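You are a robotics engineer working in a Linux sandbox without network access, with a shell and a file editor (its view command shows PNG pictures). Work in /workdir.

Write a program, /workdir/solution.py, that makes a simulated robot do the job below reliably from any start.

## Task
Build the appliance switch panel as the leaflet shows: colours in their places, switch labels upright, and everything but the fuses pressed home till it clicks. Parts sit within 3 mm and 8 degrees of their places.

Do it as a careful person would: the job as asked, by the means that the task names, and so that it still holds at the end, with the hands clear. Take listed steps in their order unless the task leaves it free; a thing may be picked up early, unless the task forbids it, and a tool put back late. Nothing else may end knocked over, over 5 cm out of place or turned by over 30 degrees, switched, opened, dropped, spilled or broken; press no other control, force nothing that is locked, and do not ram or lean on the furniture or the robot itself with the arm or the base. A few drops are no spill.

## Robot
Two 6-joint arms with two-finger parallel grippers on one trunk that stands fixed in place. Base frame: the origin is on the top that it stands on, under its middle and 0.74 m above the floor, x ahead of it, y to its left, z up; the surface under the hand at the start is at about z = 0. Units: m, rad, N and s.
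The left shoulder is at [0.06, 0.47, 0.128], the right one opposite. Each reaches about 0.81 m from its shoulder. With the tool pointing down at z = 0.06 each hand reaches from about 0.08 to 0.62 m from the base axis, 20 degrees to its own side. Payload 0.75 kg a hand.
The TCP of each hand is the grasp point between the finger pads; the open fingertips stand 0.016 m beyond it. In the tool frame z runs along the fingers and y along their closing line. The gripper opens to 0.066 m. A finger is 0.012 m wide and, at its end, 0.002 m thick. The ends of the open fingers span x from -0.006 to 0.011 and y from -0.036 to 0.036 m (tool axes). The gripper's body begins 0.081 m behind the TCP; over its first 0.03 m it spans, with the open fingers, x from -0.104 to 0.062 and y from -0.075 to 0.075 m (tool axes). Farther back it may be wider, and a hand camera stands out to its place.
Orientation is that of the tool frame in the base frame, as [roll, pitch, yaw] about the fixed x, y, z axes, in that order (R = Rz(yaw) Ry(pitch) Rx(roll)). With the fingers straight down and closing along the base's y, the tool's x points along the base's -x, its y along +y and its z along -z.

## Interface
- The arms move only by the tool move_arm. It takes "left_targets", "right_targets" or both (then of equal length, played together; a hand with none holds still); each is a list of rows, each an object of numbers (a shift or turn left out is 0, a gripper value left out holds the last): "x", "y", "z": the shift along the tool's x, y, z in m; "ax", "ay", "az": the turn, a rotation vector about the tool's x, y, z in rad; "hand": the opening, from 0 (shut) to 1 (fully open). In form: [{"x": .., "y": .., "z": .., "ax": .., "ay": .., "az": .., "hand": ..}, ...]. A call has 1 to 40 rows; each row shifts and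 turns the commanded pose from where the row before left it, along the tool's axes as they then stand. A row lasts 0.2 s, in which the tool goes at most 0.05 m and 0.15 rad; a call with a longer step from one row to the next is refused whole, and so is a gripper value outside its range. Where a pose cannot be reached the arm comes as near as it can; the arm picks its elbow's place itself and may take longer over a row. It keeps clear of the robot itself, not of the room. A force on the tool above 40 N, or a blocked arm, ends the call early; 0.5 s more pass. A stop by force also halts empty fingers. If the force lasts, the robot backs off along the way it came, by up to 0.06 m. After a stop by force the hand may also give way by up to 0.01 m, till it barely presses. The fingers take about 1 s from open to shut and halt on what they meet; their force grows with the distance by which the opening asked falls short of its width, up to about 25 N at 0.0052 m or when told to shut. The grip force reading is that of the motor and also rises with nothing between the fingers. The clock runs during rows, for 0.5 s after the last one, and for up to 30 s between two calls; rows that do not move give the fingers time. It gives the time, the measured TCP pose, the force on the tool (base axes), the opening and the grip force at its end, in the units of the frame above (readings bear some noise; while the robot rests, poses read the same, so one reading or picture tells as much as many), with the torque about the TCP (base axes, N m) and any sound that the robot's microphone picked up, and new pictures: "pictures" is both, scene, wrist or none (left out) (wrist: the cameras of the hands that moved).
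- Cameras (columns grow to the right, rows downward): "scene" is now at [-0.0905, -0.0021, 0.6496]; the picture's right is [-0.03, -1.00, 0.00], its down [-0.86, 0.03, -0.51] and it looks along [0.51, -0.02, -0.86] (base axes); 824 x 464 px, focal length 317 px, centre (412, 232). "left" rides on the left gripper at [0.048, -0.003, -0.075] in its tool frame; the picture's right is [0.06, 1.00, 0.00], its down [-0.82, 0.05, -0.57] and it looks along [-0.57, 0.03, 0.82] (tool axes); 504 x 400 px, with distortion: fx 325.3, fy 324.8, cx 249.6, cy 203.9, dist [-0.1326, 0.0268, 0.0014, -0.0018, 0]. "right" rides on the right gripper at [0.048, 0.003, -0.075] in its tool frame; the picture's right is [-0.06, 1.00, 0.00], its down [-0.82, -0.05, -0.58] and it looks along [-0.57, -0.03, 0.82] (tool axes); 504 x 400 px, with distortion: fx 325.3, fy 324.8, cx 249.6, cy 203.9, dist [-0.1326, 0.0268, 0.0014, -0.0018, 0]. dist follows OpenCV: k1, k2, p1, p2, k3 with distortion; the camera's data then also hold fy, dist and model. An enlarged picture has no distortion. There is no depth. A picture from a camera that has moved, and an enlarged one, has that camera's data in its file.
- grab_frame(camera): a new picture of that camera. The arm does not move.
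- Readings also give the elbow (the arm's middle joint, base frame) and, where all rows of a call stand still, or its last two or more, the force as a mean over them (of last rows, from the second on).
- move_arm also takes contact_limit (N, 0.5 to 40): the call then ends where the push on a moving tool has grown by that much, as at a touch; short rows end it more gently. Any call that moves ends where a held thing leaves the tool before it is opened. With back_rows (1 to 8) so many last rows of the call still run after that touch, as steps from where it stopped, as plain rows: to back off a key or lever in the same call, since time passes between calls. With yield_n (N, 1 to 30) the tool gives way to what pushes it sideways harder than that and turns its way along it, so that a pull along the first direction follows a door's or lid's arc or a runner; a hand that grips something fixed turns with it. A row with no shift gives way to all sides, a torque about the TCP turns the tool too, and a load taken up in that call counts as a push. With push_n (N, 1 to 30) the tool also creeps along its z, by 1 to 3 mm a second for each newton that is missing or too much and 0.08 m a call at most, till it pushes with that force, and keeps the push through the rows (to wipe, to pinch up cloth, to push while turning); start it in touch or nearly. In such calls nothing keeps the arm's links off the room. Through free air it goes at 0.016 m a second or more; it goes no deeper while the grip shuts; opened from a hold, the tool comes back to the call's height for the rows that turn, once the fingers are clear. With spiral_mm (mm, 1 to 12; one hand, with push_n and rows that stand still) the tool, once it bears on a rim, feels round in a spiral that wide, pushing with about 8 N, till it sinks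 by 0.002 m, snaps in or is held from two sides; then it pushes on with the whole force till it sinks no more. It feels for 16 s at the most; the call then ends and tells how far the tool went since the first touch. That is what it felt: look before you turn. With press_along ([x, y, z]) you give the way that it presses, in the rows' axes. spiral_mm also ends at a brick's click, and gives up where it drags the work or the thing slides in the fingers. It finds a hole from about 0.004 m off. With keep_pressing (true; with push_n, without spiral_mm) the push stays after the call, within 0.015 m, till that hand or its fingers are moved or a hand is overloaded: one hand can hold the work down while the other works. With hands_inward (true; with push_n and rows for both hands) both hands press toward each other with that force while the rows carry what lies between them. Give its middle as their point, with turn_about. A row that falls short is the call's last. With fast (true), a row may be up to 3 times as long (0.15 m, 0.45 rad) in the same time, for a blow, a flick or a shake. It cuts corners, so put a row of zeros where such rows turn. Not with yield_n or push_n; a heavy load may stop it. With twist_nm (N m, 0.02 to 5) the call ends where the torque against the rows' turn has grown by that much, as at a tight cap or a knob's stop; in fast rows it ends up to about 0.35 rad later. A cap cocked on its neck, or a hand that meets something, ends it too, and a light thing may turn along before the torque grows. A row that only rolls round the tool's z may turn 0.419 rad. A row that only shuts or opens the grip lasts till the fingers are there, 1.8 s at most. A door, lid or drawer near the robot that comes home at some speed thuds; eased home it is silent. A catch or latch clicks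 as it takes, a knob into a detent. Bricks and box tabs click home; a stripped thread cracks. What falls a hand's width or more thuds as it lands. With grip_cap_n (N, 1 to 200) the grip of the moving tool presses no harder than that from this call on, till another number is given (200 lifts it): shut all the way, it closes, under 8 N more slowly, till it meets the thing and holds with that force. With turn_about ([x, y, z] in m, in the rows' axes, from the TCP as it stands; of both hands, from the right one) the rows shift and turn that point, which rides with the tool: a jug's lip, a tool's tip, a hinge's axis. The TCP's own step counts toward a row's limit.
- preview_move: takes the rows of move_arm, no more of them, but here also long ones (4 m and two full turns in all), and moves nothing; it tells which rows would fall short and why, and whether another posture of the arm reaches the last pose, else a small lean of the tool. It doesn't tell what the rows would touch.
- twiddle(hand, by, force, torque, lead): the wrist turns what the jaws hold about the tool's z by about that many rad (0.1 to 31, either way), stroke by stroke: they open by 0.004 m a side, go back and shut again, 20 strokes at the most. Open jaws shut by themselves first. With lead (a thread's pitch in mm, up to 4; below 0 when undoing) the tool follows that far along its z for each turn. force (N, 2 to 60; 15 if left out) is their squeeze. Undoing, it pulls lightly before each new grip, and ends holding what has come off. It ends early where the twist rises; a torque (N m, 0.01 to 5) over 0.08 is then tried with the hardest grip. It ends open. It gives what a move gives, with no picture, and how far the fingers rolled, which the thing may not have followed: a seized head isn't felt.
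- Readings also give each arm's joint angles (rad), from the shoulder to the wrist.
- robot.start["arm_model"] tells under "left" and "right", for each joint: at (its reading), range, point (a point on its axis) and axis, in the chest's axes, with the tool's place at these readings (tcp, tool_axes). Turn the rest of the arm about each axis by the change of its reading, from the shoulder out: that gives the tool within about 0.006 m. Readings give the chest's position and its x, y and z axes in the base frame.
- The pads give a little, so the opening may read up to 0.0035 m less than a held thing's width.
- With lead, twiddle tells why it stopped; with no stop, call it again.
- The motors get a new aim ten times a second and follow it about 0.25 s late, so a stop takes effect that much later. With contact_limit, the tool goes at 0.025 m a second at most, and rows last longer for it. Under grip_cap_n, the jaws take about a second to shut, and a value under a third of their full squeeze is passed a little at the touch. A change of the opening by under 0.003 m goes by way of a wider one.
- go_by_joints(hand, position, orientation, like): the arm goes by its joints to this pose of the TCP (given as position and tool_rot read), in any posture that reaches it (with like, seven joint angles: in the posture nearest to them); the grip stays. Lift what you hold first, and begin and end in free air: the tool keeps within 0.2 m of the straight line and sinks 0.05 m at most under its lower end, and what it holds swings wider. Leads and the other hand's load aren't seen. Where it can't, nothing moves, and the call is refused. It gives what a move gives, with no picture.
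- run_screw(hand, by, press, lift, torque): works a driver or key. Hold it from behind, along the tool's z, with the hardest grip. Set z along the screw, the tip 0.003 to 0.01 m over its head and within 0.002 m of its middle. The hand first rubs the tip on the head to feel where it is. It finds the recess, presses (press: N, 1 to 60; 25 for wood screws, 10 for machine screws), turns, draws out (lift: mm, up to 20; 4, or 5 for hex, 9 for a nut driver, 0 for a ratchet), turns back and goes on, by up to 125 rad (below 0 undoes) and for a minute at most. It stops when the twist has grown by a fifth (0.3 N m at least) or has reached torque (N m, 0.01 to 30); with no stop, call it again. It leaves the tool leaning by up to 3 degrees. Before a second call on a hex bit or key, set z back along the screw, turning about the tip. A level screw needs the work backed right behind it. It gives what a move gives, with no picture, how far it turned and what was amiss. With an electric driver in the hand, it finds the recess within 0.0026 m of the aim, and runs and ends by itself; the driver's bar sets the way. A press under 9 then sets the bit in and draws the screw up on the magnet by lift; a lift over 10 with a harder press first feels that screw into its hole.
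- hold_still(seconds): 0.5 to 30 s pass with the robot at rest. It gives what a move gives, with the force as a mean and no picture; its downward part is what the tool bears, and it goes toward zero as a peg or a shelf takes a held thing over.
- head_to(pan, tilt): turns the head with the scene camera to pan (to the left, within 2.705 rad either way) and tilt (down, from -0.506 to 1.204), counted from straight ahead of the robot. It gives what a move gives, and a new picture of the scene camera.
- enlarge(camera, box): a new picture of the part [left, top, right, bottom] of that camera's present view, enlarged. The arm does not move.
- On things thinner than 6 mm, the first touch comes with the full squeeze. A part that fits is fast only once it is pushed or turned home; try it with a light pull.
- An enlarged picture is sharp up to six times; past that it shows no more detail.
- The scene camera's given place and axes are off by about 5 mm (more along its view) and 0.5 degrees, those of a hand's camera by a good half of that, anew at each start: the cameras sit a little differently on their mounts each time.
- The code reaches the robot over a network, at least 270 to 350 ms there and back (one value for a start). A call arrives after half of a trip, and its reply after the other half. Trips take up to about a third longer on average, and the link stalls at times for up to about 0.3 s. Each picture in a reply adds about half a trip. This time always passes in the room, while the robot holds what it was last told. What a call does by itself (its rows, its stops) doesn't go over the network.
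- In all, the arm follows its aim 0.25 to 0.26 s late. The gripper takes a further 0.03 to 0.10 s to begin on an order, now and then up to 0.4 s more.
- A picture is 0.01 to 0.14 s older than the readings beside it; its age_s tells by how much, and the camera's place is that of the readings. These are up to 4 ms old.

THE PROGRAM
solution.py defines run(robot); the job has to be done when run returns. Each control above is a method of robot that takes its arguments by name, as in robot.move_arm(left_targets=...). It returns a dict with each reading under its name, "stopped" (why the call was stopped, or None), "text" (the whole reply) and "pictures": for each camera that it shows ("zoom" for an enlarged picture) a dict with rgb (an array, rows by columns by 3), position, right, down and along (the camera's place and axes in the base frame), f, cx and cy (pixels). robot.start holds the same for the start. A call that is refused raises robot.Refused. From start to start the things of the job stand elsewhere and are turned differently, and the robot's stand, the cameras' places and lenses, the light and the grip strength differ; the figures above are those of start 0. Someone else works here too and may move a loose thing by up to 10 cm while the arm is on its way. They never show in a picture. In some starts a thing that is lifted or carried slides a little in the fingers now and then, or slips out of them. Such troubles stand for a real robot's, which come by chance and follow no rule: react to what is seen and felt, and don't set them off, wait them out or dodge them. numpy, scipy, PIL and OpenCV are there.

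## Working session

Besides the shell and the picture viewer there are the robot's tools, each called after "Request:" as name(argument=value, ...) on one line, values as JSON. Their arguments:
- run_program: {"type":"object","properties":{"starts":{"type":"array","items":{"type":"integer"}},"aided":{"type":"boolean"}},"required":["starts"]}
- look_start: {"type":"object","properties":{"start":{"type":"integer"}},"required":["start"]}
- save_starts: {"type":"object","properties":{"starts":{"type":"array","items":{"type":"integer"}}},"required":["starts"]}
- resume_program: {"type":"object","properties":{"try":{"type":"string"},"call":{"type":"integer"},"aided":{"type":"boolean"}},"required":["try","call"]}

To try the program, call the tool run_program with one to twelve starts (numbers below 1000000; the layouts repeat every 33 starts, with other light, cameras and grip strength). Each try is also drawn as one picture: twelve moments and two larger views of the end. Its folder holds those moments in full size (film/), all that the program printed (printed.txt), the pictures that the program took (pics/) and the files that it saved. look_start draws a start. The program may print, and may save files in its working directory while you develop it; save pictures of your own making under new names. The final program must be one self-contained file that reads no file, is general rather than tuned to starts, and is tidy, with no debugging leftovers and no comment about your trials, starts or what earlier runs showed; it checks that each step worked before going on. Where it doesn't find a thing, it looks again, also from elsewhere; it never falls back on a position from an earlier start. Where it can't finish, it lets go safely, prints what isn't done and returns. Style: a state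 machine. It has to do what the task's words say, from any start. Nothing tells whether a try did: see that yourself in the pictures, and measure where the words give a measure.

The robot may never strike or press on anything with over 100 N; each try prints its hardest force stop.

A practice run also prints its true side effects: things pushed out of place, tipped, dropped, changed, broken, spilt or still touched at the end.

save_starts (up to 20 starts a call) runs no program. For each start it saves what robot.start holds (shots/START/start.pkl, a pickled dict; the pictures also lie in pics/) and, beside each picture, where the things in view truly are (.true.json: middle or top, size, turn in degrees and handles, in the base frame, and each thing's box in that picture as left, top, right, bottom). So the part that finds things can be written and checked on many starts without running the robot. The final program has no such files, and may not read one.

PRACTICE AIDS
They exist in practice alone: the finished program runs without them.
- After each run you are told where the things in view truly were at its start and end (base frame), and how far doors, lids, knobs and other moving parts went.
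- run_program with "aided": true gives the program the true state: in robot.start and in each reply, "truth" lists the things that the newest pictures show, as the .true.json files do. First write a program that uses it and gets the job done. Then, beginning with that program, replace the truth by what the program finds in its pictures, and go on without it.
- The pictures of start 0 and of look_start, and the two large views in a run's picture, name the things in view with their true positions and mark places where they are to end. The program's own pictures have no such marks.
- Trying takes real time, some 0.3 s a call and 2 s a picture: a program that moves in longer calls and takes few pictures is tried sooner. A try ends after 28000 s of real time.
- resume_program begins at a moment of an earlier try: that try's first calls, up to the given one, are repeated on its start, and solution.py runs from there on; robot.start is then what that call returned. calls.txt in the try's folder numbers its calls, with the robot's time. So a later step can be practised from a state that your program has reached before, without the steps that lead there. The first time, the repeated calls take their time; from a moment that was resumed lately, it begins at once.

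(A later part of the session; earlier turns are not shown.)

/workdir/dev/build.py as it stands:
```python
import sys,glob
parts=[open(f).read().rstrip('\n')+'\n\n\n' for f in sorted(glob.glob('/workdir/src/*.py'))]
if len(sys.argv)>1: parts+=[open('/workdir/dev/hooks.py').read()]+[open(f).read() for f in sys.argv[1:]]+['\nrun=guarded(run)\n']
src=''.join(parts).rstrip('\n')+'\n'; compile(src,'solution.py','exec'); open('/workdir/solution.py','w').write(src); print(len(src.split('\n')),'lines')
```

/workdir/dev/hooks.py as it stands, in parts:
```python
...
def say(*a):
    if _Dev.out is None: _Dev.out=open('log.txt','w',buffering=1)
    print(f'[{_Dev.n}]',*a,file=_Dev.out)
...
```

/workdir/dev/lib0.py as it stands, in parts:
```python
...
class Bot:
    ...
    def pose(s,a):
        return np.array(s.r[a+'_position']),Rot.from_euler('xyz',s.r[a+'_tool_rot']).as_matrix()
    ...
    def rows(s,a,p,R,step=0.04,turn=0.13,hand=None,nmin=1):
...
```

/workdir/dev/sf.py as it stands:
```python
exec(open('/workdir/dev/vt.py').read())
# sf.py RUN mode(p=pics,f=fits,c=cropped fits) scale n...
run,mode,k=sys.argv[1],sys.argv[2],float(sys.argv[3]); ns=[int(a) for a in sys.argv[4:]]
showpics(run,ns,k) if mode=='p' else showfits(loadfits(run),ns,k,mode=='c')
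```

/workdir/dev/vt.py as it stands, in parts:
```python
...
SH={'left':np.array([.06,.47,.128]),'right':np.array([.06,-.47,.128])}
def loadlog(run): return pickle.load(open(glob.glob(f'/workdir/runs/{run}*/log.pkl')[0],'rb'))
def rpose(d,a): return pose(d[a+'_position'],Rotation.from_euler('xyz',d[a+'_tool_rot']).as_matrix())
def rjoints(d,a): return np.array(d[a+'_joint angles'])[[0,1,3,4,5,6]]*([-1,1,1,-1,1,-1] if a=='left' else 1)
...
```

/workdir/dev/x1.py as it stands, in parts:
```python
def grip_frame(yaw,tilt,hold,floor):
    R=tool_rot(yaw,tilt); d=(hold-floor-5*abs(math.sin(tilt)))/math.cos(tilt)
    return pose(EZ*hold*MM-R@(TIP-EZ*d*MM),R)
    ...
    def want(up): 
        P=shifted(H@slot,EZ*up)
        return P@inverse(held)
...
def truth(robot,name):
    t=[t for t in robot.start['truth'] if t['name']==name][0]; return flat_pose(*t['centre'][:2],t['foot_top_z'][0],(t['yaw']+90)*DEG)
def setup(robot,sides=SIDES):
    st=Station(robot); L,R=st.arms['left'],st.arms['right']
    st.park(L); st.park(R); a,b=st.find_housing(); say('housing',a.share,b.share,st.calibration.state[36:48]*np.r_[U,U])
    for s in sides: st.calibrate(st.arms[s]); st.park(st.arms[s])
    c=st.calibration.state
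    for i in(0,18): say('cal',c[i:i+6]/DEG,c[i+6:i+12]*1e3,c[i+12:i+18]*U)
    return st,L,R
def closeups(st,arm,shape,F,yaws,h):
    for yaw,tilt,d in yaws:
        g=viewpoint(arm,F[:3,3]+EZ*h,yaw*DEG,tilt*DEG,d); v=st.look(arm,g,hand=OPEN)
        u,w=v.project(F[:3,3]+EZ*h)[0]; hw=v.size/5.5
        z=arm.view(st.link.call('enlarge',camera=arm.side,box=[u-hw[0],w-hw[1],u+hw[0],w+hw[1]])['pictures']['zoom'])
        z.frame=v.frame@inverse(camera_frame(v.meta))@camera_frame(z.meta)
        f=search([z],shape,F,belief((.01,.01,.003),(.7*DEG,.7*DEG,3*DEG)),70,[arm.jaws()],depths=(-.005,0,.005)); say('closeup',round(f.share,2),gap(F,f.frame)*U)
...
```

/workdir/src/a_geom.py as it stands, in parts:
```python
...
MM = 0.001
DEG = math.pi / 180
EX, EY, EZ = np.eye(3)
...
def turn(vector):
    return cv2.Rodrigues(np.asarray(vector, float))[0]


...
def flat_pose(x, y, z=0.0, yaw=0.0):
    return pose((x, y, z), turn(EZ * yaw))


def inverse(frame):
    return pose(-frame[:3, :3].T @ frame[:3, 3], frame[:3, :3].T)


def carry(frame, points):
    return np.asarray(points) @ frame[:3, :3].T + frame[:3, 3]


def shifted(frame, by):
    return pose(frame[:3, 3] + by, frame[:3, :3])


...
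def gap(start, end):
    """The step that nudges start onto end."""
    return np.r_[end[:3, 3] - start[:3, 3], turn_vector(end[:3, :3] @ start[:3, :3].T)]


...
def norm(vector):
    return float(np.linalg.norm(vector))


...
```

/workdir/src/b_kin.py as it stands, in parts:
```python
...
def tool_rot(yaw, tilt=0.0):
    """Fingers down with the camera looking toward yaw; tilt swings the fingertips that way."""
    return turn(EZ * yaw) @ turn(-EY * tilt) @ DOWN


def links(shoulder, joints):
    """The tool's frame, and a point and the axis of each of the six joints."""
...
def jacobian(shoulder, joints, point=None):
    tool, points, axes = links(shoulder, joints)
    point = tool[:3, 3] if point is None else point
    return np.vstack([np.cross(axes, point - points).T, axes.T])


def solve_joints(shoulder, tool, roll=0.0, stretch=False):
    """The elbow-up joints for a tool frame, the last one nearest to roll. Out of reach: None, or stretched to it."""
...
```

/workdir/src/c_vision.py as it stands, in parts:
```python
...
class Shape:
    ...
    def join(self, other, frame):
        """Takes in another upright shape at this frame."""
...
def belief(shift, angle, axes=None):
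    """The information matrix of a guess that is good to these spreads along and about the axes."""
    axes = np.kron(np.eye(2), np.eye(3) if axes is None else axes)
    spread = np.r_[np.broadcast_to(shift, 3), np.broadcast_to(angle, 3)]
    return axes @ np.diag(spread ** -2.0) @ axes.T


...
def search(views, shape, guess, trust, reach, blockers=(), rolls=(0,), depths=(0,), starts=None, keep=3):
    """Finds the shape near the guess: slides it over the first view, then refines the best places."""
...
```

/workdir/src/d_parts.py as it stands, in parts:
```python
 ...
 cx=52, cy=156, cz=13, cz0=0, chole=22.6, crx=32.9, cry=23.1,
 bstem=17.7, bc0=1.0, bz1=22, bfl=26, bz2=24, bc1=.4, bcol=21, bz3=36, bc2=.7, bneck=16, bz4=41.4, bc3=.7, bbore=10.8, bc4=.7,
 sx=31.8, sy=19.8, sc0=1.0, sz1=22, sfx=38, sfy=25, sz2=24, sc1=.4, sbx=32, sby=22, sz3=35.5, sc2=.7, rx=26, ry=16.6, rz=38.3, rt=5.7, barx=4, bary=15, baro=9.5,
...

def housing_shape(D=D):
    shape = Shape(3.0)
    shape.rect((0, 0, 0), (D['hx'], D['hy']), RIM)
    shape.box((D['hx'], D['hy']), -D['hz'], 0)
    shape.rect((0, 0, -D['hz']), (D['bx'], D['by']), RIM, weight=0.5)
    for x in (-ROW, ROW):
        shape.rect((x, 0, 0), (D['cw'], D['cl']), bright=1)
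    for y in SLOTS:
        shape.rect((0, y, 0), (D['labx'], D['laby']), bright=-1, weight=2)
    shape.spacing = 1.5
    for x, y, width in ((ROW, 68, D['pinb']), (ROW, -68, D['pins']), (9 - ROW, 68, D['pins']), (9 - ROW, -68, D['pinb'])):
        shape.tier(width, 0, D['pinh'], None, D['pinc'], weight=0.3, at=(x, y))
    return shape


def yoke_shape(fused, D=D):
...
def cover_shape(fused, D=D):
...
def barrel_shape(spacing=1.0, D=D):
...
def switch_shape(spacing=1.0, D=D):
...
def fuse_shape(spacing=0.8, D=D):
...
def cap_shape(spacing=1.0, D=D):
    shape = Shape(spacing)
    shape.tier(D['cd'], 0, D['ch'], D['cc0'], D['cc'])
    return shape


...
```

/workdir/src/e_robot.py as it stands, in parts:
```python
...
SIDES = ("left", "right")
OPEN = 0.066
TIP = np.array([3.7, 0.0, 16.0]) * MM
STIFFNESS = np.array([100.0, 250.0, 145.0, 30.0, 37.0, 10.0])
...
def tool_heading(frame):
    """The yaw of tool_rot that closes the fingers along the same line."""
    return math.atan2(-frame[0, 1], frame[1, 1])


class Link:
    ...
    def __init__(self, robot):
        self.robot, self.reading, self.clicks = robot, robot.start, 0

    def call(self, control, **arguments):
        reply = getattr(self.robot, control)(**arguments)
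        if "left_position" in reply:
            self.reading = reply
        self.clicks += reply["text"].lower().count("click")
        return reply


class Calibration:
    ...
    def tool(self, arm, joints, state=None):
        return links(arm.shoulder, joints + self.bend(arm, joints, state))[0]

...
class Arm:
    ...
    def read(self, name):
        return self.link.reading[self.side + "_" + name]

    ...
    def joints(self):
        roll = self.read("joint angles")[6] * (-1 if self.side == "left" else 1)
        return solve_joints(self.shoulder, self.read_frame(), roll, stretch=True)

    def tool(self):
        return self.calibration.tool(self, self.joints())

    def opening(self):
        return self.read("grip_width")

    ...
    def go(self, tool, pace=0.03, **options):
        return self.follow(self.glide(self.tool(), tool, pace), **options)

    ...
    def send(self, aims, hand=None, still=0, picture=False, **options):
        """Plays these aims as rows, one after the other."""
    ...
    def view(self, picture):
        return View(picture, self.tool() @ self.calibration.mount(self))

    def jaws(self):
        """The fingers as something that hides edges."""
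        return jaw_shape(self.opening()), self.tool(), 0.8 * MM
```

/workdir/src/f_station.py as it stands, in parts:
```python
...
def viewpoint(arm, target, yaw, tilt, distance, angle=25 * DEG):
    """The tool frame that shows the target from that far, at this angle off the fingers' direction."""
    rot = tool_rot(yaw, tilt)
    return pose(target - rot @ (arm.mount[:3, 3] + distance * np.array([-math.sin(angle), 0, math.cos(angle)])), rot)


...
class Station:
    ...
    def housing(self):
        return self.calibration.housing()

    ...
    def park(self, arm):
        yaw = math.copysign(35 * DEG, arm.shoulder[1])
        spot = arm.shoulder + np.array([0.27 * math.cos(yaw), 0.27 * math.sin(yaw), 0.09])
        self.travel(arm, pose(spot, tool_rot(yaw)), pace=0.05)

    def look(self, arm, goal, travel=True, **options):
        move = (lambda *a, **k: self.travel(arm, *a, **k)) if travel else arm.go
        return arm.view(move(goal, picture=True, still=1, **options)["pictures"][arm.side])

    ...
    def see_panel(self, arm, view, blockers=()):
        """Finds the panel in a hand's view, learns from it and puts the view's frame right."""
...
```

View /workdir/dev/m.png

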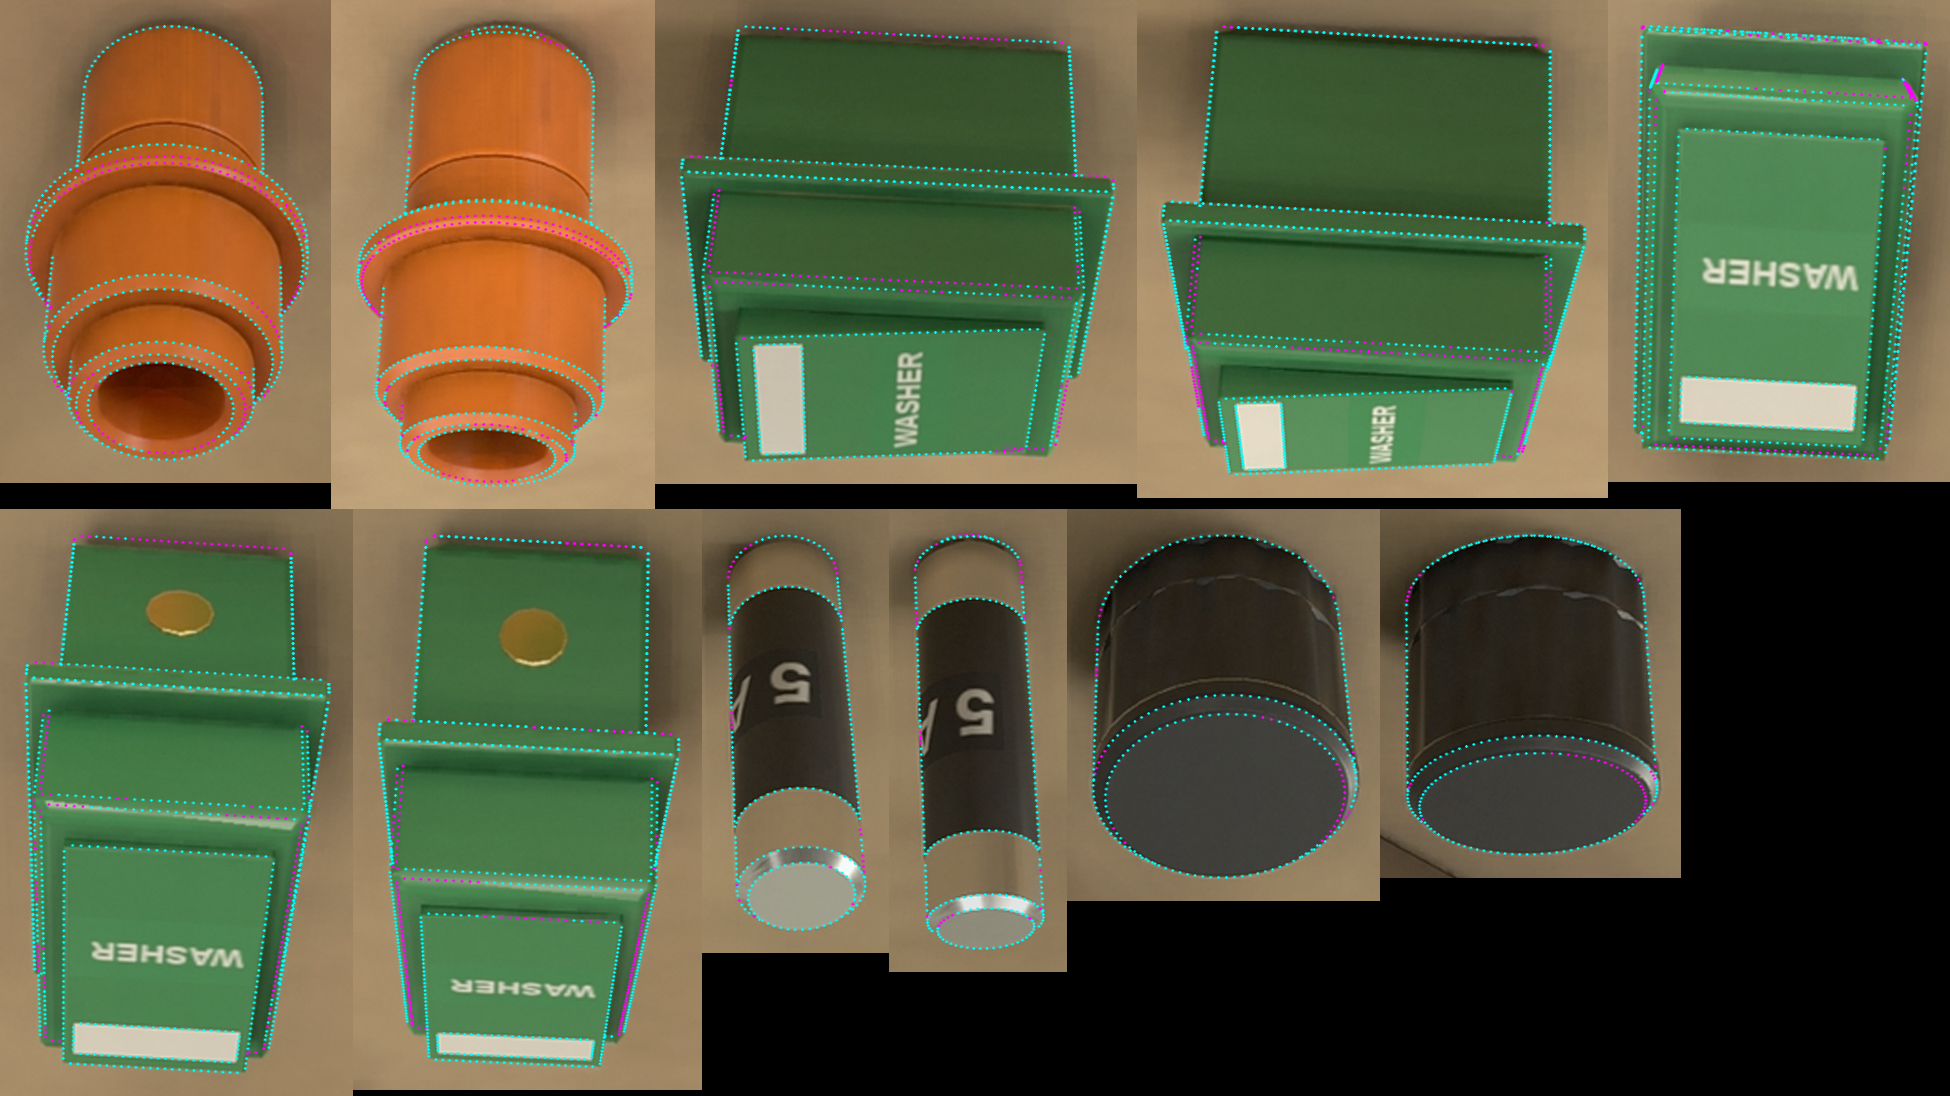

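```bash
cd /workdir && python3 - <<'E'
s=open('/workdir/src/d_parts.py').read()
a=s.index(' bstem=17.7'); b=s.index('def housing_shape')
s=s[:a]+''' bstem=18, bc0=1.3, bz1=22, bfl=26, bz2=24, bc1=.4, bcol=21, bz3=36, bc2=.8, bneck=16, bz4=41, bc3=.75, bbore=10.8, bc4=.8,
 sx=32.1, sy=20, sc0=0.5, sz1=22, sfx=38, sfy=25, sz2=24, sc1=0, sbx=32.2, sby=22.1, sz3=35, sc2=.6, rx=26.2, ry=17, rz=38.1, rt=5.7, barx=4, bary=15, baro=9.6,
 fd=10, fl=38, f1=7.3, f2=31, fbody=10, fc=.85, cd=22, ch=20, cc=1, cc0=0)


'''+s[b:]
open('/workdir/src/d_parts.py','w').write(s)
s=open('/workdir/src/e_robot.py').read()
s=s.replace('self.clicks += reply["text"].lower().count("click")','self.clicks += reply["text"].count("snap"); self.pops += reply["text"].count("pop")').replace("self.robot, self.reading, self.clicks = robot, robot.start, 0","self.robot, self.reading, self.clicks, self.pops = robot, robot.start, 0, 0")
open('/workdir/src/e_robot.py','w').write(s)
s=open('/workdir/src/f_station.py').read()
s='\n'.join(l for l in s.split('\n') if not l.strip().startswith("say("))
open('/workdir/src/f_station.py','w').write(s)
s=open('/workdir/dev/x1.py').read()
open('/workdir/dev/xlib.py','w').write(s[:s.index('def closeups')])
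E
cat > dev/x2.py <<'E'
def quiet(fn,*a,**k):
    global say
    old=say; say=lambda *x: old(*x) if '!!' in x[0] else None
    try: return fn(*a,**k)
    finally: say=old
def hover(st,arm,shape,held,slot,depth):
    H=st.housing(); want=lambda up: shifted(H@slot,EZ*up)@inverse(held)
    for k,up in enumerate((.02,.008,.003)):
        v=st.look(arm,want(depth+up),travel=k==0,pace=.03 if k==0 else .01); held,H,rel=quiet(measure,st,arm,v,shape,held,slot)
    say('hover REL',rel*U); return held,want(0)
def rel(st,arm,shape,held,slot,tag):
    v=arm.view(st.link.call('grab_frame',camera=arm.side)['pictures'][arm.side]); h,H,r=quiet(measure,st,arm,v,shape,held,slot); say(tag,'REL',r*U); return h
def creep(st,arm,T,z0,stop=True,n=14,dz=.0007,way=-EZ):
    "raw aim steps along way"
    c=st.link.clicks,st.link.pops; out=[]
    for k in range(n):
        q=solve_joints(arm.shoulder,arm.aim,arm.joints()[5],True); J=jacobian(arm.shoulder,q,carry(arm.aim,TIP))
        r=arm.send([links(arm.shoulder,q+J[:3].T@way*dz*1e3/STIFFNESS)[0]],still=2)
        out.append('%.1f/%.0f'%(gap(T,arm.tool())[:3]@way*1e3,-np.array(r.get(arm.side+'_mean force') or [0,0,0])@way))
        if stop and (st.link.clicks,st.link.pops)!=c or arm.short: break
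    say('creep',way,' '.join(out))
def gripped(st,arm,shape,held,slot,depth):
    held,T=hover(st,arm,shape,held,slot,depth)
    arm.go(shifted(T,EZ*.003),pace=.005); rel(st,arm,shape,held,slot,'at3'); arm.go(shifted(T,EZ*.001),pace=.005); rel(st,arm,shape,held,slot,'at1')
    creep(st,arm,T,0,dz=.001,n=20); rel(st,arm,shape,held,slot,'end'); return T,held
def leave(st,arm):
    arm.send([],hand=arm.opening()+.010,still=1); return st.look(arm,shifted(arm.tool(),EZ*.03),travel=False,pace=.015)
def seated(st,arm,v,shape,slot):
    f=st.see_panel(arm,v,[(shape,st.housing()@slot,2*MM)]); g=search([v],shape,f.frame@slot,belief((.001,.001,.004),(1*DEG,1*DEG,2*DEG)),8,[arm.jaws(),(st.panel,f.frame,-.5*MM)])
    say('seated',round(g.share,2),gap(f.frame@slot,g.frame)*U); return f.frame
def twostage(st,arm,shape,held,slot,depth,top):
    held,T=hover(st,arm,shape,held,slot,depth)
    arm.go(shifted(T,EZ*.003),pace=.005); rel(st,arm,shape,held,slot,'at3')
    H=seated(st,arm,leave(st,arm),shape,slot); arm.send([],hand=0)
    P=pose(carry(H@slot,EZ*top)-T[:3,:3]@TIP,T[:3,:3]); arm.go(shifted(P,EZ*.006),pace=.01); arm.go(shifted(P,EZ*.002),pace=.005)
    creep(st,arm,P,0,dz=.001,n=20); seated(st,arm,st.look(arm,shifted(P,EZ*.03),travel=False,pace=.01,hand=.05),shape,slot)
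def run(robot):
    st,L,R=setup(robot)
    G=grip_frame(-90*DEG,10*DEG,5,2)
    sh=yoke_shape(False); slot=flat_pose(-.037,0); held=quiet(pick,st,L,sh,truth(robot,'switch yoke'),G,.046,.008); say('== switch yoke two-stage')
    twostage(st,L,sh,held,slot,.011,.008); st.panel.join(sh,slot)
    sh=yoke_shape(True); slot=flat_pose(.037,0); held=quiet(pick,st,L,sh,truth(robot,'fuse yoke'),G,.046,.008); say('== fuse yoke gripped + pull')
    T,held=gripped(st,L,sh,held,slot,.011); creep(st,L,T,0,way=EZ,dz=.002,n=20); creep(st,L,T,0,dz=.002,n=20); seated(st,L,leave(st,L),sh,slot); st.panel.join(sh,slot)
    sh=switch_shape(); slot=flat_pose(-.037,-.015,-.014); held=quiet(pick,st,L,sh,truth(robot,'green washer switch'),grip_frame(90*DEG,-5*DEG,32,27),.032,.016); say('== switch gripped + side + pull',L.opening())
    T,held=gripped(st,L,sh,held,slot,.022); creep(st,L,T,0,way=EX,dz=.002,n=10); rel(st,L,sh,held,slot,'side'); creep(st,L,T,0,way=-EX,dz=.002,n=4); creep(st,L,T,0,way=EZ,dz=.002,n=15); creep(st,L,T,0,dz=.002,n=15); seated(st,L,leave(st,L),sh,slot); st.panel.join(sh,slot)
    sh=barrel_shape(); slot=flat_pose(.037,-.015,-.014); held=quiet(pick,st,L,sh,flat_pose(*truth(robot,'orange fuse barrel')[:3,3],60*DEG),grip_frame(-90*DEG,15*DEG,32,27.5),.021,.016,True); say('== barrel two-stage',L.opening())
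    twostage(st,L,sh,held,slot,.022,.041); st.panel.join(sh,slot); st.park(L)
    sh=cover_shape(True); slot=flat_pose(.037,0,.008); F=truth(robot,'fuse cover')@flat_pose(0,0,0,math.pi); held=quiet(pick,st,R,sh,F,grip_frame(90*DEG,10*DEG,8,4),.052,.013); say('== cover gripped',R.opening())
    T,held=gripped(st,R,sh,held,slot,.019); seated(st,R,leave(st,R),sh,slot); st.panel.join(sh,slot)
    sh=fuse_shape(); F=flat_pose(*truth(robot,'black fuse')[:3,3],-70*DEG); held=quiet(pick,st,R,sh,F,grip_frame(90*DEG,10*DEG,33,28),.010,.012,True); say('== fuse',R.opening())
    slot=flat_pose(.037,-.015,.027-.024); held,T=hover(st,R,sh,held,slot,.024); R.go(shifted(T,EZ*.003),pace=.005); rel(st,R,sh,held,slot,'at3')
    v=leave(st,R); 
    for tilt in(25,): v=st.look(R,viewpoint(R,carry(st.housing(),[.037,-.015,.03]),90*DEG,tilt*DEG,.14),travel=False,hand=OPEN); st.link.call('enlarge',camera='right',box=[150,50,350,210])
    sh=cap_shape(); F=flat_pose(.21,-.103,0,-20*DEG); held=quiet(pick,st,R,sh,F,grip_frame(90*DEG,10*DEG,14,9),.022,.012,True); say('== cap',R.opening())
    slot=flat_pose(.037,-.015,.022); T,held=gripped(st,R,sh,held,slot,.02); seated(st,R,leave(st,R),sh,slot)
    v=st.look(R,viewpoint(R,carry(st.housing(),[.037,-.015,.03]),90*DEG,25*DEG,.14),travel=False,hand=OPEN)
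    v=st.look(R,viewpoint(R,carry(st.housing(),[.037,-.015,.03]),20*DEG,25*DEG,.17),hand=OPEN)
    st.park(R)
E
python3 dev/build.py dev/xlib.py dev/x2.py
```

```text
1080 lines
```

Request:
run_program(starts=[0], aided=true)

```text
start 0: the program ran to its end; ended at 602 s after 264 calls; force stops 0; side effects: none; picture: runs/008_start0/film.png
truly, at the start (base frame, m): brown fuse middle [0.559, -0.363, 0.019], turned 42.0 degrees; black fuse middle [0.279, -0.433, 0.019], turned -34.0 degrees; brown fuse middle [0.329, -0.119, 0.019], turned 108.0 degrees; red fuse middle [0.541, -0.427, 0.019], turned 38.0 degrees; fuse yoke middle [0.365, 0.235, 0.018], turned -90.0 degrees; fuse cover middle [0.312, -0.306, 0.007], turned 102.0 degrees; switch yoke middle [0.285, 0.235, 0.018], turned -90.0 degrees; switch cover middle [0.549, -0.241, 0.007], turned 76.0 degrees; orange oven switch middle [0.239, 0.101, 0.02], turned 0.0 degrees; orange fuse barrel middle [0.302, 0.408, 0.021], turned -27.0 degrees; fuse cap middle [0.21, -0.103, 0.01], turned 5.0 degrees; blue fridge switch middle [0.576, 0.217, 0.02], turned 7.0 degrees; blue fuse barrel middle [0.658, 0.31, 0.021], turned -176.0 degrees; fuse cap middle [0.211, -0.407, 0.01], turned -100.0 degrees; green washer switch middle [0.369, 0.443, 0.02], turned -157.0 degrees; green fuse barrel middle [0.082, 0.123, 0.021], turned -157.0 degrees
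truly, at the end (base frame, m): brown fuse middle [0.559, -0.363, 0.019], turned 42.0 degrees; black fuse middle [0.376, -0.015, 0.072], turned 37.0 degrees; brown fuse middle [0.329, -0.119, 0.019], turned 108.0 degrees; red fuse middle [0.541, -0.427, 0.019], turned 38.0 degrees; fuse yoke middle [0.377, 0.0, 0.056], turned -90.0 degrees; fuse cover middle [0.377, 0.0, 0.059], turned 90.0 degrees; switch yoke middle [0.303, 0.0, 0.056], turned -90.0 degrees; switch cover middle [0.549, -0.241, 0.007], turned 76.0 degrees; orange oven switch middle [0.239, 0.101, 0.02], turned 0.0 degrees; orange fuse barrel middle [0.377, -0.015, 0.059], turned -80.0 degrees; fuse cap middle [0.377, -0.015, 0.084], turned 25.0 degrees; blue fridge switch middle [0.576, 0.217, 0.02], turned 7.0 degrees; blue fuse barrel middle [0.658, 0.31, 0.021], turned -176.0 degrees; fuse cap middle [0.211, -0.407, 0.01], turned -100.0 degrees; green washer switch middle [0.303, -0.015, 0.058], turned -90.0 degrees; green fuse barrel middle [0.082, 0.123, 0.021], turned -157.0 degrees
```

```bash
cd /workdir && cut -c1-230 runs/008_start0/log.txt
```

```text
[4] housing 0.9199740546473218 0.8919478353614841 [330.91   1.85  52.03  -0.    -0.     0.01   0.     1.28   1.99  -0.25  -0.08   0.05]
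[28] cal [-0.23 -0.09  0.48  1.15 -0.7   0.83] [ 0.    0.06 -0.56  1.89 -3.1   0.  ] [ 1.07  0.1   0.33 -0.04 -0.17 -0.02]
[28] cal [-0.19 -0.16  0.06  0.91 -1.24  1.62] [ 0.   -0.    0.92  0.59 -0.68  0.  ] [-0.51  0.32  2.7   0.07  0.03  0.08]
[33] == switch yoke two-stage
[36] hover REL [ 0.71  0.62 11.86 -0.05  0.3  -0.01]
[38]    !! taken
[38] at3 REL [-0.23  0.55  3.33 -0.16  0.07  0.01]
[40] seated 0.92 [-0.27  0.51  1.4   0.14 -0.09  0.05]
[43]    !! heard: snap
[63] creep [-0. -0. -1.] -1.4/6 -1.4/7 -1.4/12 -1.4/9 -1.4/12 -1.4/14 -1.3/16 -1.4/13 -1.3/15 -1.3/17 -1.3/20 -1.3/18 -1.3/22 -1.3/23 -1.3/24 -1.3/25 -1.3/23 -1.2/25 -1.2/29 -1.2/25
[64] seated 0.94 [-0.32  0.25  0.2   0.01  0.08  0.05]
[69] == fuse yoke gripped + pull
[72] hover REL [ 0.17  0.16 13.62 -0.05 -0.13  0.2 ]
[74]    !! taken
[74] at3 REL [-0.17  0.12  3.51  0.07  0.12  0.04]
[76]    !! taken
[76] at1 REL [0.2  0.13 2.06 0.01 0.02 0.07]
[77]    !! heard: snap
[77] creep [-0. -0. -1.] 0.7/1
[78]    !! taken
[78] end REL [ 0.14  0.1  -0.02  0.11 -0.03  0.08]
[83]    !! heard: pop
[83] creep [0. 0. 1.] -0.7/-1 -0.6/5 -0.7/2 -0.6/3 0.8/4
[88]    !! heard: snap
[88] creep [-0. -0. -1.] -0.9/1 -1.9/-1 -0.4/4 -0.4/1 0.6/7
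[90] seated 0.95 [0.11 0.12 0.18 0.12 0.13 0.  ]
[96] == switch gripped + side + pull 0.0309
[100] hover REL [ 0.98  0.08 26.1   0.12 -0.76 -0.07]
[102]    !! taken
[102] at3 REL [-0.1  -0.09  4.05 -0.08  0.32 -0.23]
[103]    !! heard: snap
[104]    !! taken
[104] at1 REL [ 0.28  0.03 -0.03 -0.2  -0.26  0.21]
[124] creep [-0. -0. -1.] -0.0/13 -0.0/11 0.1/13 0.1/13 0.1/11 0.1/17 0.1/15 0.2/16 0.2/17 0.2/15 0.2/17 0.2/20 0.3/20 0.3/20 0.3/24 0.4/25 0.3/23 0.4/24 0.4/28 0.5/24
[125]    !! taken
[125] end REL [ 0.38 -0.04 -0.2  -0.4  -0.57  0.21]
[130]    !! heard: pop
[130] creep [1. 0. 0.] -0.2/1 -0.2/5 -0.1/8 -0.1/13 0.2/17
[131]    !! taken
[131] side REL [ 0.75 -0.07  0.11 -0.38 -1.09  0.19]
[135] creep [-1. -0. -0.] -0.2/-11 -0.0/-9 -0.0/-4 -0.0/-0
[149]    !! heard: pop
[149] creep [0. 0. 1.] -1.2/-22 -1.2/-17 -1.2/-19 -1.2/-15 -1.2/-15 -1.2/-14 -1.2/-13 -1.1/-10 -1.1/-8 -1.1/-1 -1.2/-3 -1.0/3 -0.8/3 0.9/2
[153]    !! heard: snap
[153] creep [-0. -0. -1.] -1.0/-1 -0.9/2 -0.6/2 1.0/5
[155] seated 0.76 [ 0.19 -0.31  0.16 -0.52 -0.08  0.14]
[162] == barrel two-stage 0.02
[166] hover REL [ 0.08  0.28 24.   -0.09 -0.1  -0.09]
[168]    !! taken
[168] at3 REL [-0.37  0.18  3.18  0.08  0.25 -0.01]
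[170] seated 0.79 [-0.2  -0.17  0.25 -0.34  0.22 -0.01]
[193] creep [-0. -0. -1.] -1.5/-1 -0.5/1 -0.7/0 -0.7/4 -1.2/2 -1.3/3 -1.3/4 -1.7/2 -1.8/5 -1.5/8 -1.5/6 -1.6/6 -1.6/9 -1.5/11 -1.5/11 -1.5/11 -1.5/14 -1.5/14 -1.5/13 -1.8/14
[194] seated 0.75 [-0.1  -0.06  0.35 -0.21  0.17 -0.03]
[202] == cover gripped 0.0518
[205] hover REL [ 0.36  0.29 24.4  -0.05  0.18 -0.11]
[207]    !! taken
[207] at3 REL [-0.27 -0.82  0.16 -0.23 -0.08  0.36]
[209]    !! taken
[209] at1 REL [ 1.2   0.87  0.61  0.05 -0.21 -0.35]
[217]    !! heard: snap, pop
[217] creep [-0. -0. -1.] -0.5/4 -0.5/2 -0.1/11 -0.1/7 4.9/3 6.1/3 6.5/4 7.5/2
[218]    !! taken
[218] end REL [-0.04 -0.77 -7.19 -0.14 -0.06  0.02]
[220] seated 0.52 [-1.63 -0.27 -2.46 -0.13 -0.26 -0.01]
[227] == fuse 0.0091
[231] hover REL [-0.27 -0.62 23.67 -0.22  0.51 -0.47]
[232]    !! heard: snap
[233]    !! taken
[233] at3 REL [ 0.54  0.12  2.47  0.57 -0.11 -0.14]
[243] == cap 0.0211
[246] hover REL [-0.85 -0.22 22.39 -0.22  0.26  0.17]
[248]    !! taken
[248] at3 REL [-0.08  1.43  5.29  0.27 -0.12 -0.1 ]
[250]    !! taken
[250] at1 REL [ 0.57  0.48  1.04  0.19 -0.41 -0.13]
[258]    !! heard: snap
[258] creep [-0. -0. -1.] -0.8/6 -0.7/6 -1.0/2 -0.6/8 -0.7/7 -0.7/7 -0.8/5 0.2/8
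[259]    !! taken
[259] end REL [-0.19 -0.02 -0.55  0.53 -0.39 -0.04]
[261] seated 0.9 [-0.05  0.45 -0.28  0.27 -0.14 -0.01]
```

```bash
cd /workdir
cat > dev/a9.py <<'E'
exec(open('/workdir/dev/vt.py').read())
L=loadlog('008')
for a,rng in(('left',range(43,64,4)),('left',range(105,136,3)),('left',range(174,194,3)),('right',range(209,218)),('right',range(250,259))):
    for n in rng:
        e=L[n-1]
        if a+'_mean force' in e: print(n,e[a+'_mean force'],e[a+'_moment'],end=' | ')
    print()
E
python3 dev/a9.py; python3 dev/sf.py 008 p 1 170 194 205 209 218 220 231 236 246 259 262 263
```

```text
47 [0.91, -2.41, 8.65] [-0.17, -0.13, 0.01] | 51 [1.72, -4.03, 13.38] [-0.14, -0.19, 0.01] | 55 [3.5, -8.21, 17.88] [-0.12, -0.18, -0.01] | 59 [6.59, -14.26, 24.76] [0.07, -0.04, -0.02] | 63 [6.92, -15.82, 25.33] [-0.07, -0.11, -0.03] | 
105 [0.41, -1.8, 13.37] [0.3, -0.06, -0.01] | 108 [1.67, -4.37, 13.39] [0.2, -0.14, -0.02] | 111 [2.3, -6.46, 14.98] [0.11, -0.12, 0.06] | 114 [2.23, -5.31, 14.96] [-0.29, -0.18, 0.07] | 117 [5.74, -11.27, 20.1] [0.05, 0.03, -0.05] | 120 [6.54, -13.47, 25.17] [-0.16, 0.12, -0.13] | 123 [6.27, -13.9, 27.86] [-0.09, 0.05, -0.07] | 126 [-0.89, -7.14, 22.53] [-0.45, -0.09, -0.01] | 129 [-12.63, -5.19, 28.04] [-0.14, 0.45, -0.08] | 132 [-10.87, -6.92, 30.38] [-0.05, 0.41, -0.08] | 135 [-0.3, -7.82, 24.59] [-0.25, -0.15, 0.01] | 
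174 [2.53, -3.66, -0.56] [-0.12, -0.08, 0.0] | 177 [5.01, -8.57, 3.75] [-0.17, -0.12, 0.03] | 180 [4.34, -8.42, 4.4] [-0.06, 0.0, -0.02] | 183 [6.18, -10.91, 7.94] [-0.03, 0.01, 0.01] | 186 [6.66, -12.07, 8.83] [-0.08, 0.01, -0.02] | 189 [5.8, -12.35, 11.43] [-0.27, -0.1, -0.02] | 192 [7.7, -14.91, 13.22] [-0.46, -0.27, 0.04] | 
210 [0.32, -0.93, 3.62] [0.02, 0.18, 0.03] | 211 [-2.96, -5.22, 1.88] [0.22, -0.07, -0.09] | 212 [3.18, 1.69, 10.97] [0.01, 0.35, 0.07] | 213 [-0.92, -3.6, 6.87] [0.19, 0.07, 0.03] | 214 [0.81, 1.33, 2.78] [-0.07, 0.08, 0.04] | 215 [1.45, 1.73, 2.53] [0.02, 0.08, 0.06] | 216 [2.34, 2.74, 3.66] [0.02, 0.04, 0.12] | 217 [0.73, -0.1, 2.25] [0.31, -0.18, 0.17] | 
251 [3.54, 6.01, 5.92] [-0.09, 0.07, -0.02] | 252 [4.48, 7.58, 6.42] [-0.05, 0.05, 0.03] | 253 [-0.56, 1.02, 2.26] [0.16, -0.12, -0.01] | 254 [4.8, 7.56, 8.14] [-0.08, 0.03, 0.03] | 255 [3.03, 6.32, 7.06] [0.1, -0.01, 0.01] | 256 [4.72, 7.24, 7.11] [0.07, -0.07, 0.01] | 257 [1.47, 2.76, 5.06] [0.23, -0.13, -0.02] | 258 [5.78, 8.9, 8.1] [0.03, 0.02, 0.07] | 
```

View /workdir/dev/m.png

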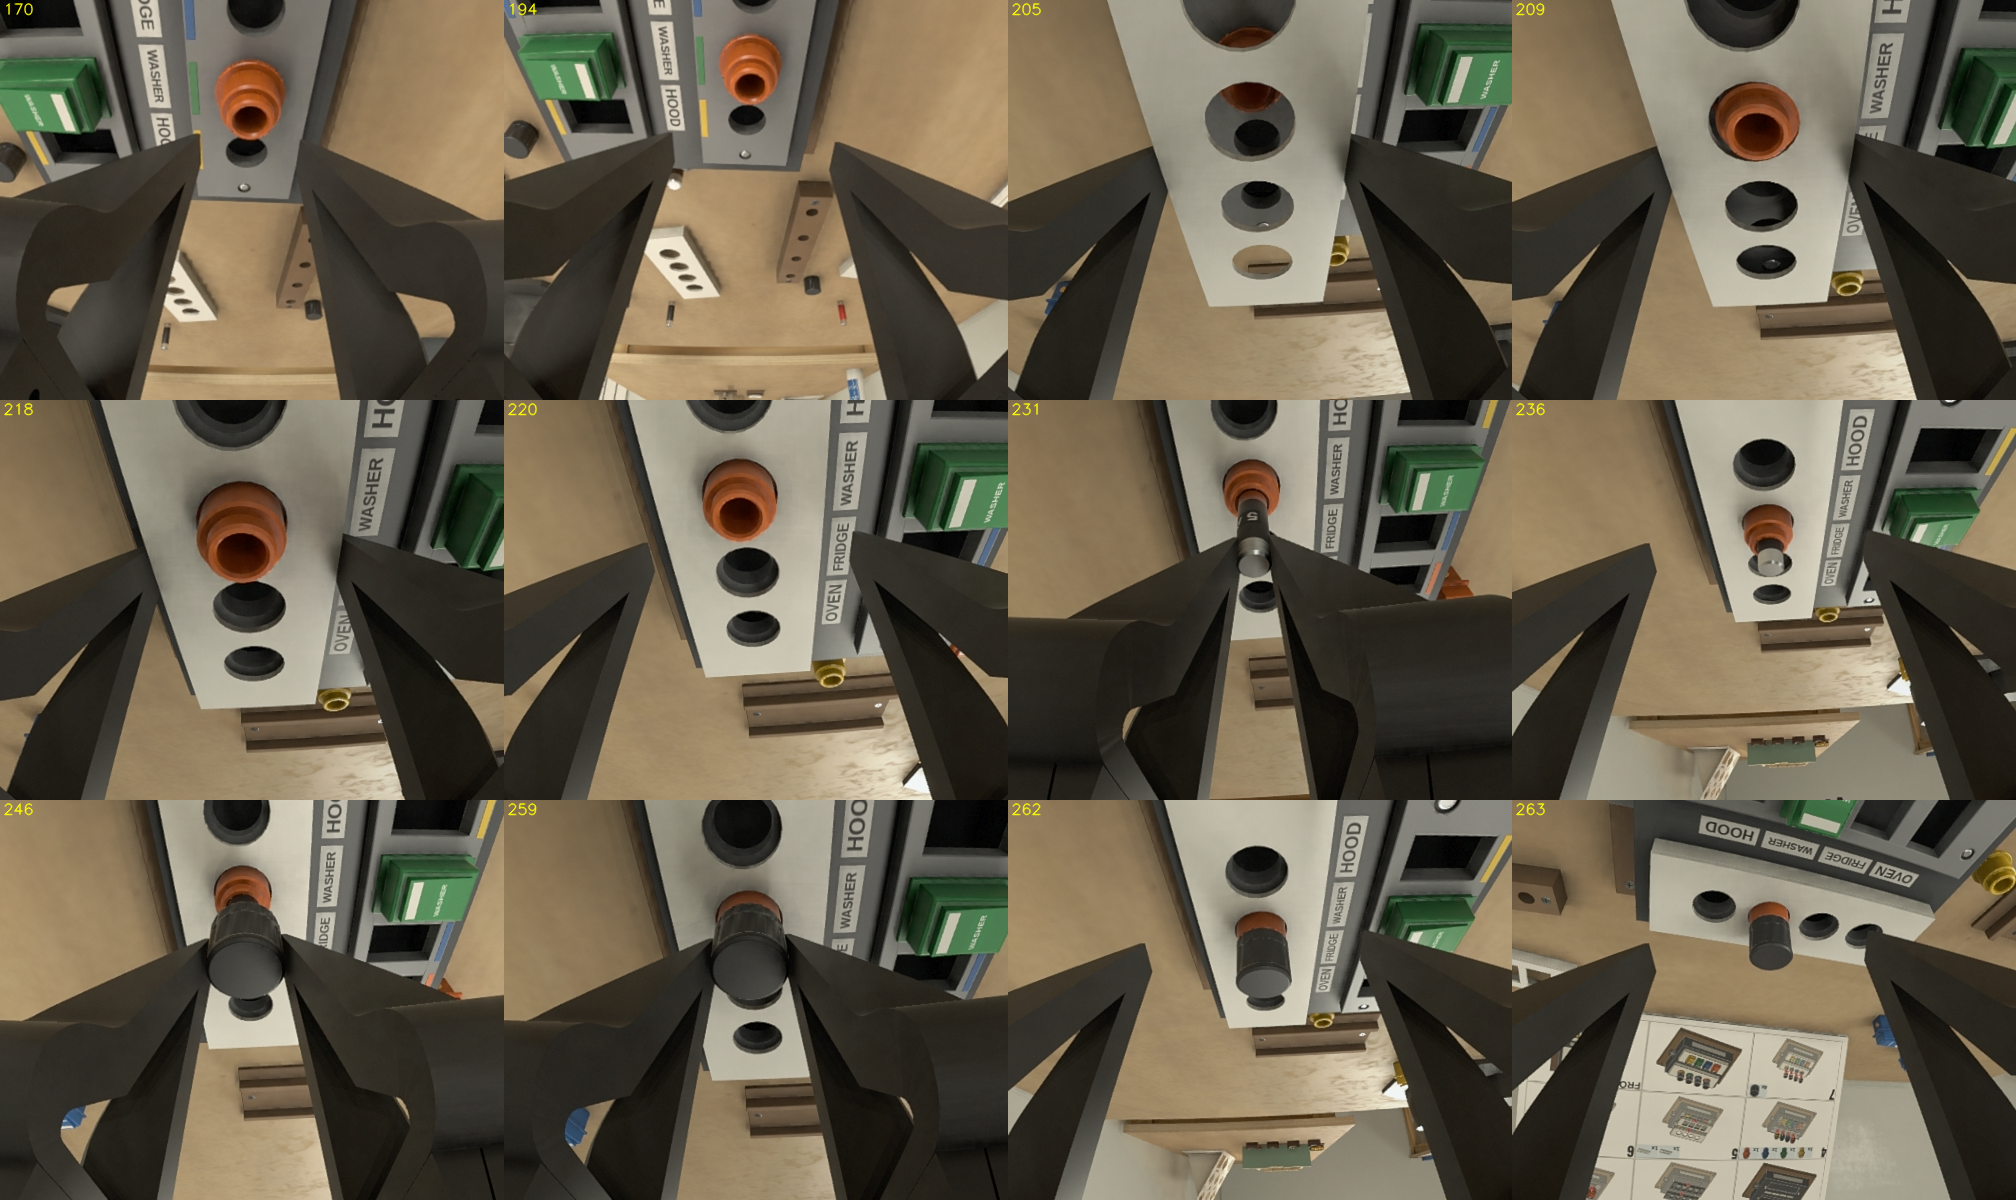

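```bash
cd /workdir && cat >> dev/vt.py <<'E'
def aims_of(L,a,start):
    T=rpose(start,a); aim=pose(T[:3,3]+5*MM*EZ,tool_rot(tool_heading(T))); out=[]
    for e in L:
        for r in e['kw'].get(a+'_targets',[]):
            aim=aim@pose([r.get(k,0) for k in 'xyz'],turn([r.get('a'+k,0) for k in 'xyz']))
        if a+'_targets' in e['kw'] and (e.get('stopped') or any('out of reach' in k for k in e)): aim=rpose(e,a)
        out.append(aim)
    return out
E
cat > dev/a9.py <<'E'
exec(open('/workdir/dev/vt.py').read())
from scipy.optimize import least_squares
L=loadlog('008'); st=pickle.load(open('/workdir/shots/0/start.pkl','rb'))
for a in SIDES:
    A=aims_of(L,a,st); sh=SH[a]; rows=[]
    for i,(e,aim) in enumerate(zip(L,A)):
        if a+'_mean force' not in e or a+'_targets' not in e['kw']: continue
        q=solve_joints(sh,rpose(e,a),rjoints(e,a)[5],True); qc=solve_joints(sh,aim,q[5],True)
        rows.append((i+1,q,q-qc,np.r_[e[a+'_mean force'],e[a+'_moment']],jacobian(sh,q)))
    pairs=[(p,r) for k in(1,3) for p,r in zip(rows,rows[k:]) if norm(p[1]-r[1])<.03]
    for name in('full','force'):
        def res(K):
            out=[]
            for p,r in pairs:
                tau=K*(r[2]-p[2]); J=r[4]
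                out.append((np.linalg.solve(J.T,tau)[:3] if name=='full' else np.linalg.pinv(J[:3].T)@tau)-(r[3]-p[3])[:3])
            return np.ravel(out)
        s=least_squares(res,np.array([100,250,145,30,37,10.]),loss='soft_l1'); print(a,name,len(pairs),s.x.round(0),'rms',res(s.x).reshape(-1,3).std(0).round(2))
    for j in range(6):
        x=np.array([(r[2]-p[2])[j] for p,r in pairs]); y=np.array([(r[4].T@(r[3]-p[3]))[j] for p,r in pairs]); print('  j',j,'K',round(x@y/(x@x)),'corr',np.corrcoef(x,y)[0,1].round(2),end='')
    print()
    if a=='left':
        for r in rows:
            if 104<r[0]<125: print(r[0],(r[2]*1e3).round(1),r[3],(r[4].T@r[3]).round(2))
E
python3 dev/a9.py
```

```text
left full 185 [ 113.   14.   30. -490. -150.   20.] rms [1.63 2.5  3.46]
left force 185 [102. 191. 157. 199. 263.  10.] rms [1.63 2.52 3.01]
  j 0 K 173 corr 0.96  j 1 K 201 corr 0.69  j 2 K 165 corr 0.39  j 3 K 59 corr 0.9  j 4 K 120 corr 0.82  j 5 K 2 corr 0.06
105 [  2.1   1.5 -14.4   3.3   8.    4.6] [ 0.41 -1.8  13.37  0.3  -0.06 -0.01] [-0.25 -7.03 -4.36 -0.07 -0.31  0.01]
106 [  1.9  -0.9 -16.2   2.8   7.3   4.5] [ 1.01 -3.38 10.88  0.2  -0.03  0.02] [-0.32 -5.84 -4.08 -0.17 -0.69 -0.02]
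107 [ 2.2 -8.  -8.9  1.3 -4.   4.5] [ 1.11 -3.19 13.03 -0.03 -0.2   0.05] [-0.19 -7.28 -5.02 -0.13 -0.99 -0.03]
108 [  2.9  -9.4 -12.3  -1.1  -2.9   5.6] [ 1.67 -4.37 13.39  0.2  -0.14 -0.02] [-0.28 -7.3  -5.22 -0.08 -1.02  0.03]
109 [  2.9 -11.6 -14.4  -1.6  -3.3   5.6] [ 1.58 -4.4  11.02  0.1  -0.14  0.  ] [-0.31 -6.11 -4.57 -0.12 -1.07  0.01]
110 [  2.9 -13.7 -16.5  -2.2  -3.7   5.6] [ 2.4  -6.05 16.71  0.17 -0.11  0.03] [-0.29 -9.18 -6.73 -0.21 -1.45 -0.02]
111 [  3.1 -16.6 -17.3  -3.2  -5.5   6. ] [ 2.3  -6.46 14.98  0.11 -0.12  0.06] [-0.41 -8.32 -6.33 -0.27 -1.55 -0.05]
112 [  2.4 -19.4 -18.   -1.8  -7.6   4.9] [ 2.35 -5.11 16.35 -0.25 -0.26  0.03] [-0.08 -9.39 -6.85 -0.19 -1.72  0.  ]
113 [  2.3 -21.2 -20.7  -2.3  -7.6   4.8] [ 4.03 -8.95 16.83 -0.03 -0.12  0.04] [-0.2  -9.58 -7.79 -0.29 -2.3  -0.03]
114 [  2.3 -23.3 -22.8  -2.8  -7.9   4.8] [ 2.23 -5.31 14.96 -0.29 -0.18  0.07] [-0.15 -8.65 -6.44 -0.3  -1.72 -0.05]
115 [  2.3 -25.4 -24.9  -3.3  -8.1   4.9] [ 3.87 -8.74 17.45 -0.07 -0.07  0.04] [-0.23 -9.91 -7.93 -0.36 -2.27 -0.03]
116 [  2.3 -31.6 -19.6  -3.7 -16.2   3.2] [  5.5  -12.11  20.28   0.06   0.08  -0.08] [ -0.38 -11.42  -9.6   -0.49  -2.89   0.07]
117 [  2.8 -33.1 -22.4  -5.4 -15.6   6.9] [  5.74 -11.27  20.1    0.05   0.03  -0.05] [ -0.03 -11.33  -9.41  -0.34  -2.79   0.05]
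118 [  2.5 -35.4 -24.1  -5.2 -16.2   9.5] [  4.57 -12.11  20.1   -0.06   0.02  -0.07] [ -0.82 -11.44  -9.56  -0.65  -2.92   0.07]
119 [  2.7 -38.2 -24.8  -6.2 -17.8   9.9] [  6.74 -14.06  24.19   0.     0.03  -0.05] [ -0.23 -13.7  -11.48  -0.51  -3.49   0.05]
120 [  1.3 -41.3 -24.8  -3.6 -20.6   5.9] [  6.54 -13.47  25.17  -0.16   0.12  -0.13] [ -0.26 -14.3  -11.74  -0.62  -3.48   0.12]
121 [  1.1 -45.9 -22.4  -3.2 -25.4   5.5] [  5.3  -11.91  22.97  -0.44  -0.18  -0.1 ] [ -0.45 -13.42 -10.96  -0.52  -3.46   0.12]
122 [  0.8 -46.9 -26.1  -3.2 -24.    5.1] [  6.66 -14.31  24.3   -0.15  -0.01  -0.12] [ -0.4  -13.93 -11.74  -0.54  -3.69   0.12]
123 [  1.  -49.7 -26.8  -4.1 -25.5   5.5] [  6.27 -13.9   27.86  -0.09   0.05  -0.07] [ -0.44 -15.73 -12.64  -0.64  -3.57   0.07]
124 [  1.  -51.7 -28.6  -4.6 -25.8   5.5] [ 4.16 -9.59 23.94 -0.37 -0.22  0.  ] [ -0.33 -13.78 -10.57  -0.46  -2.93   0.03]
right full 28 [  919.    58.    19. -3178.  -143.  -184.] rms [3.14 3.35 3.85]
right force 28 [413. 194. 128. 343. 318.  10.] rms [2.8  3.58 3.54]
  j 0 K 88 corr 0.31  j 1 K 16 corr 0.09  j 2 K 154 corr 0.3  j 3 K 3 corr 0.12  j 4 K 93 corr 0.45  j 5 K -5 corr -0.15
```

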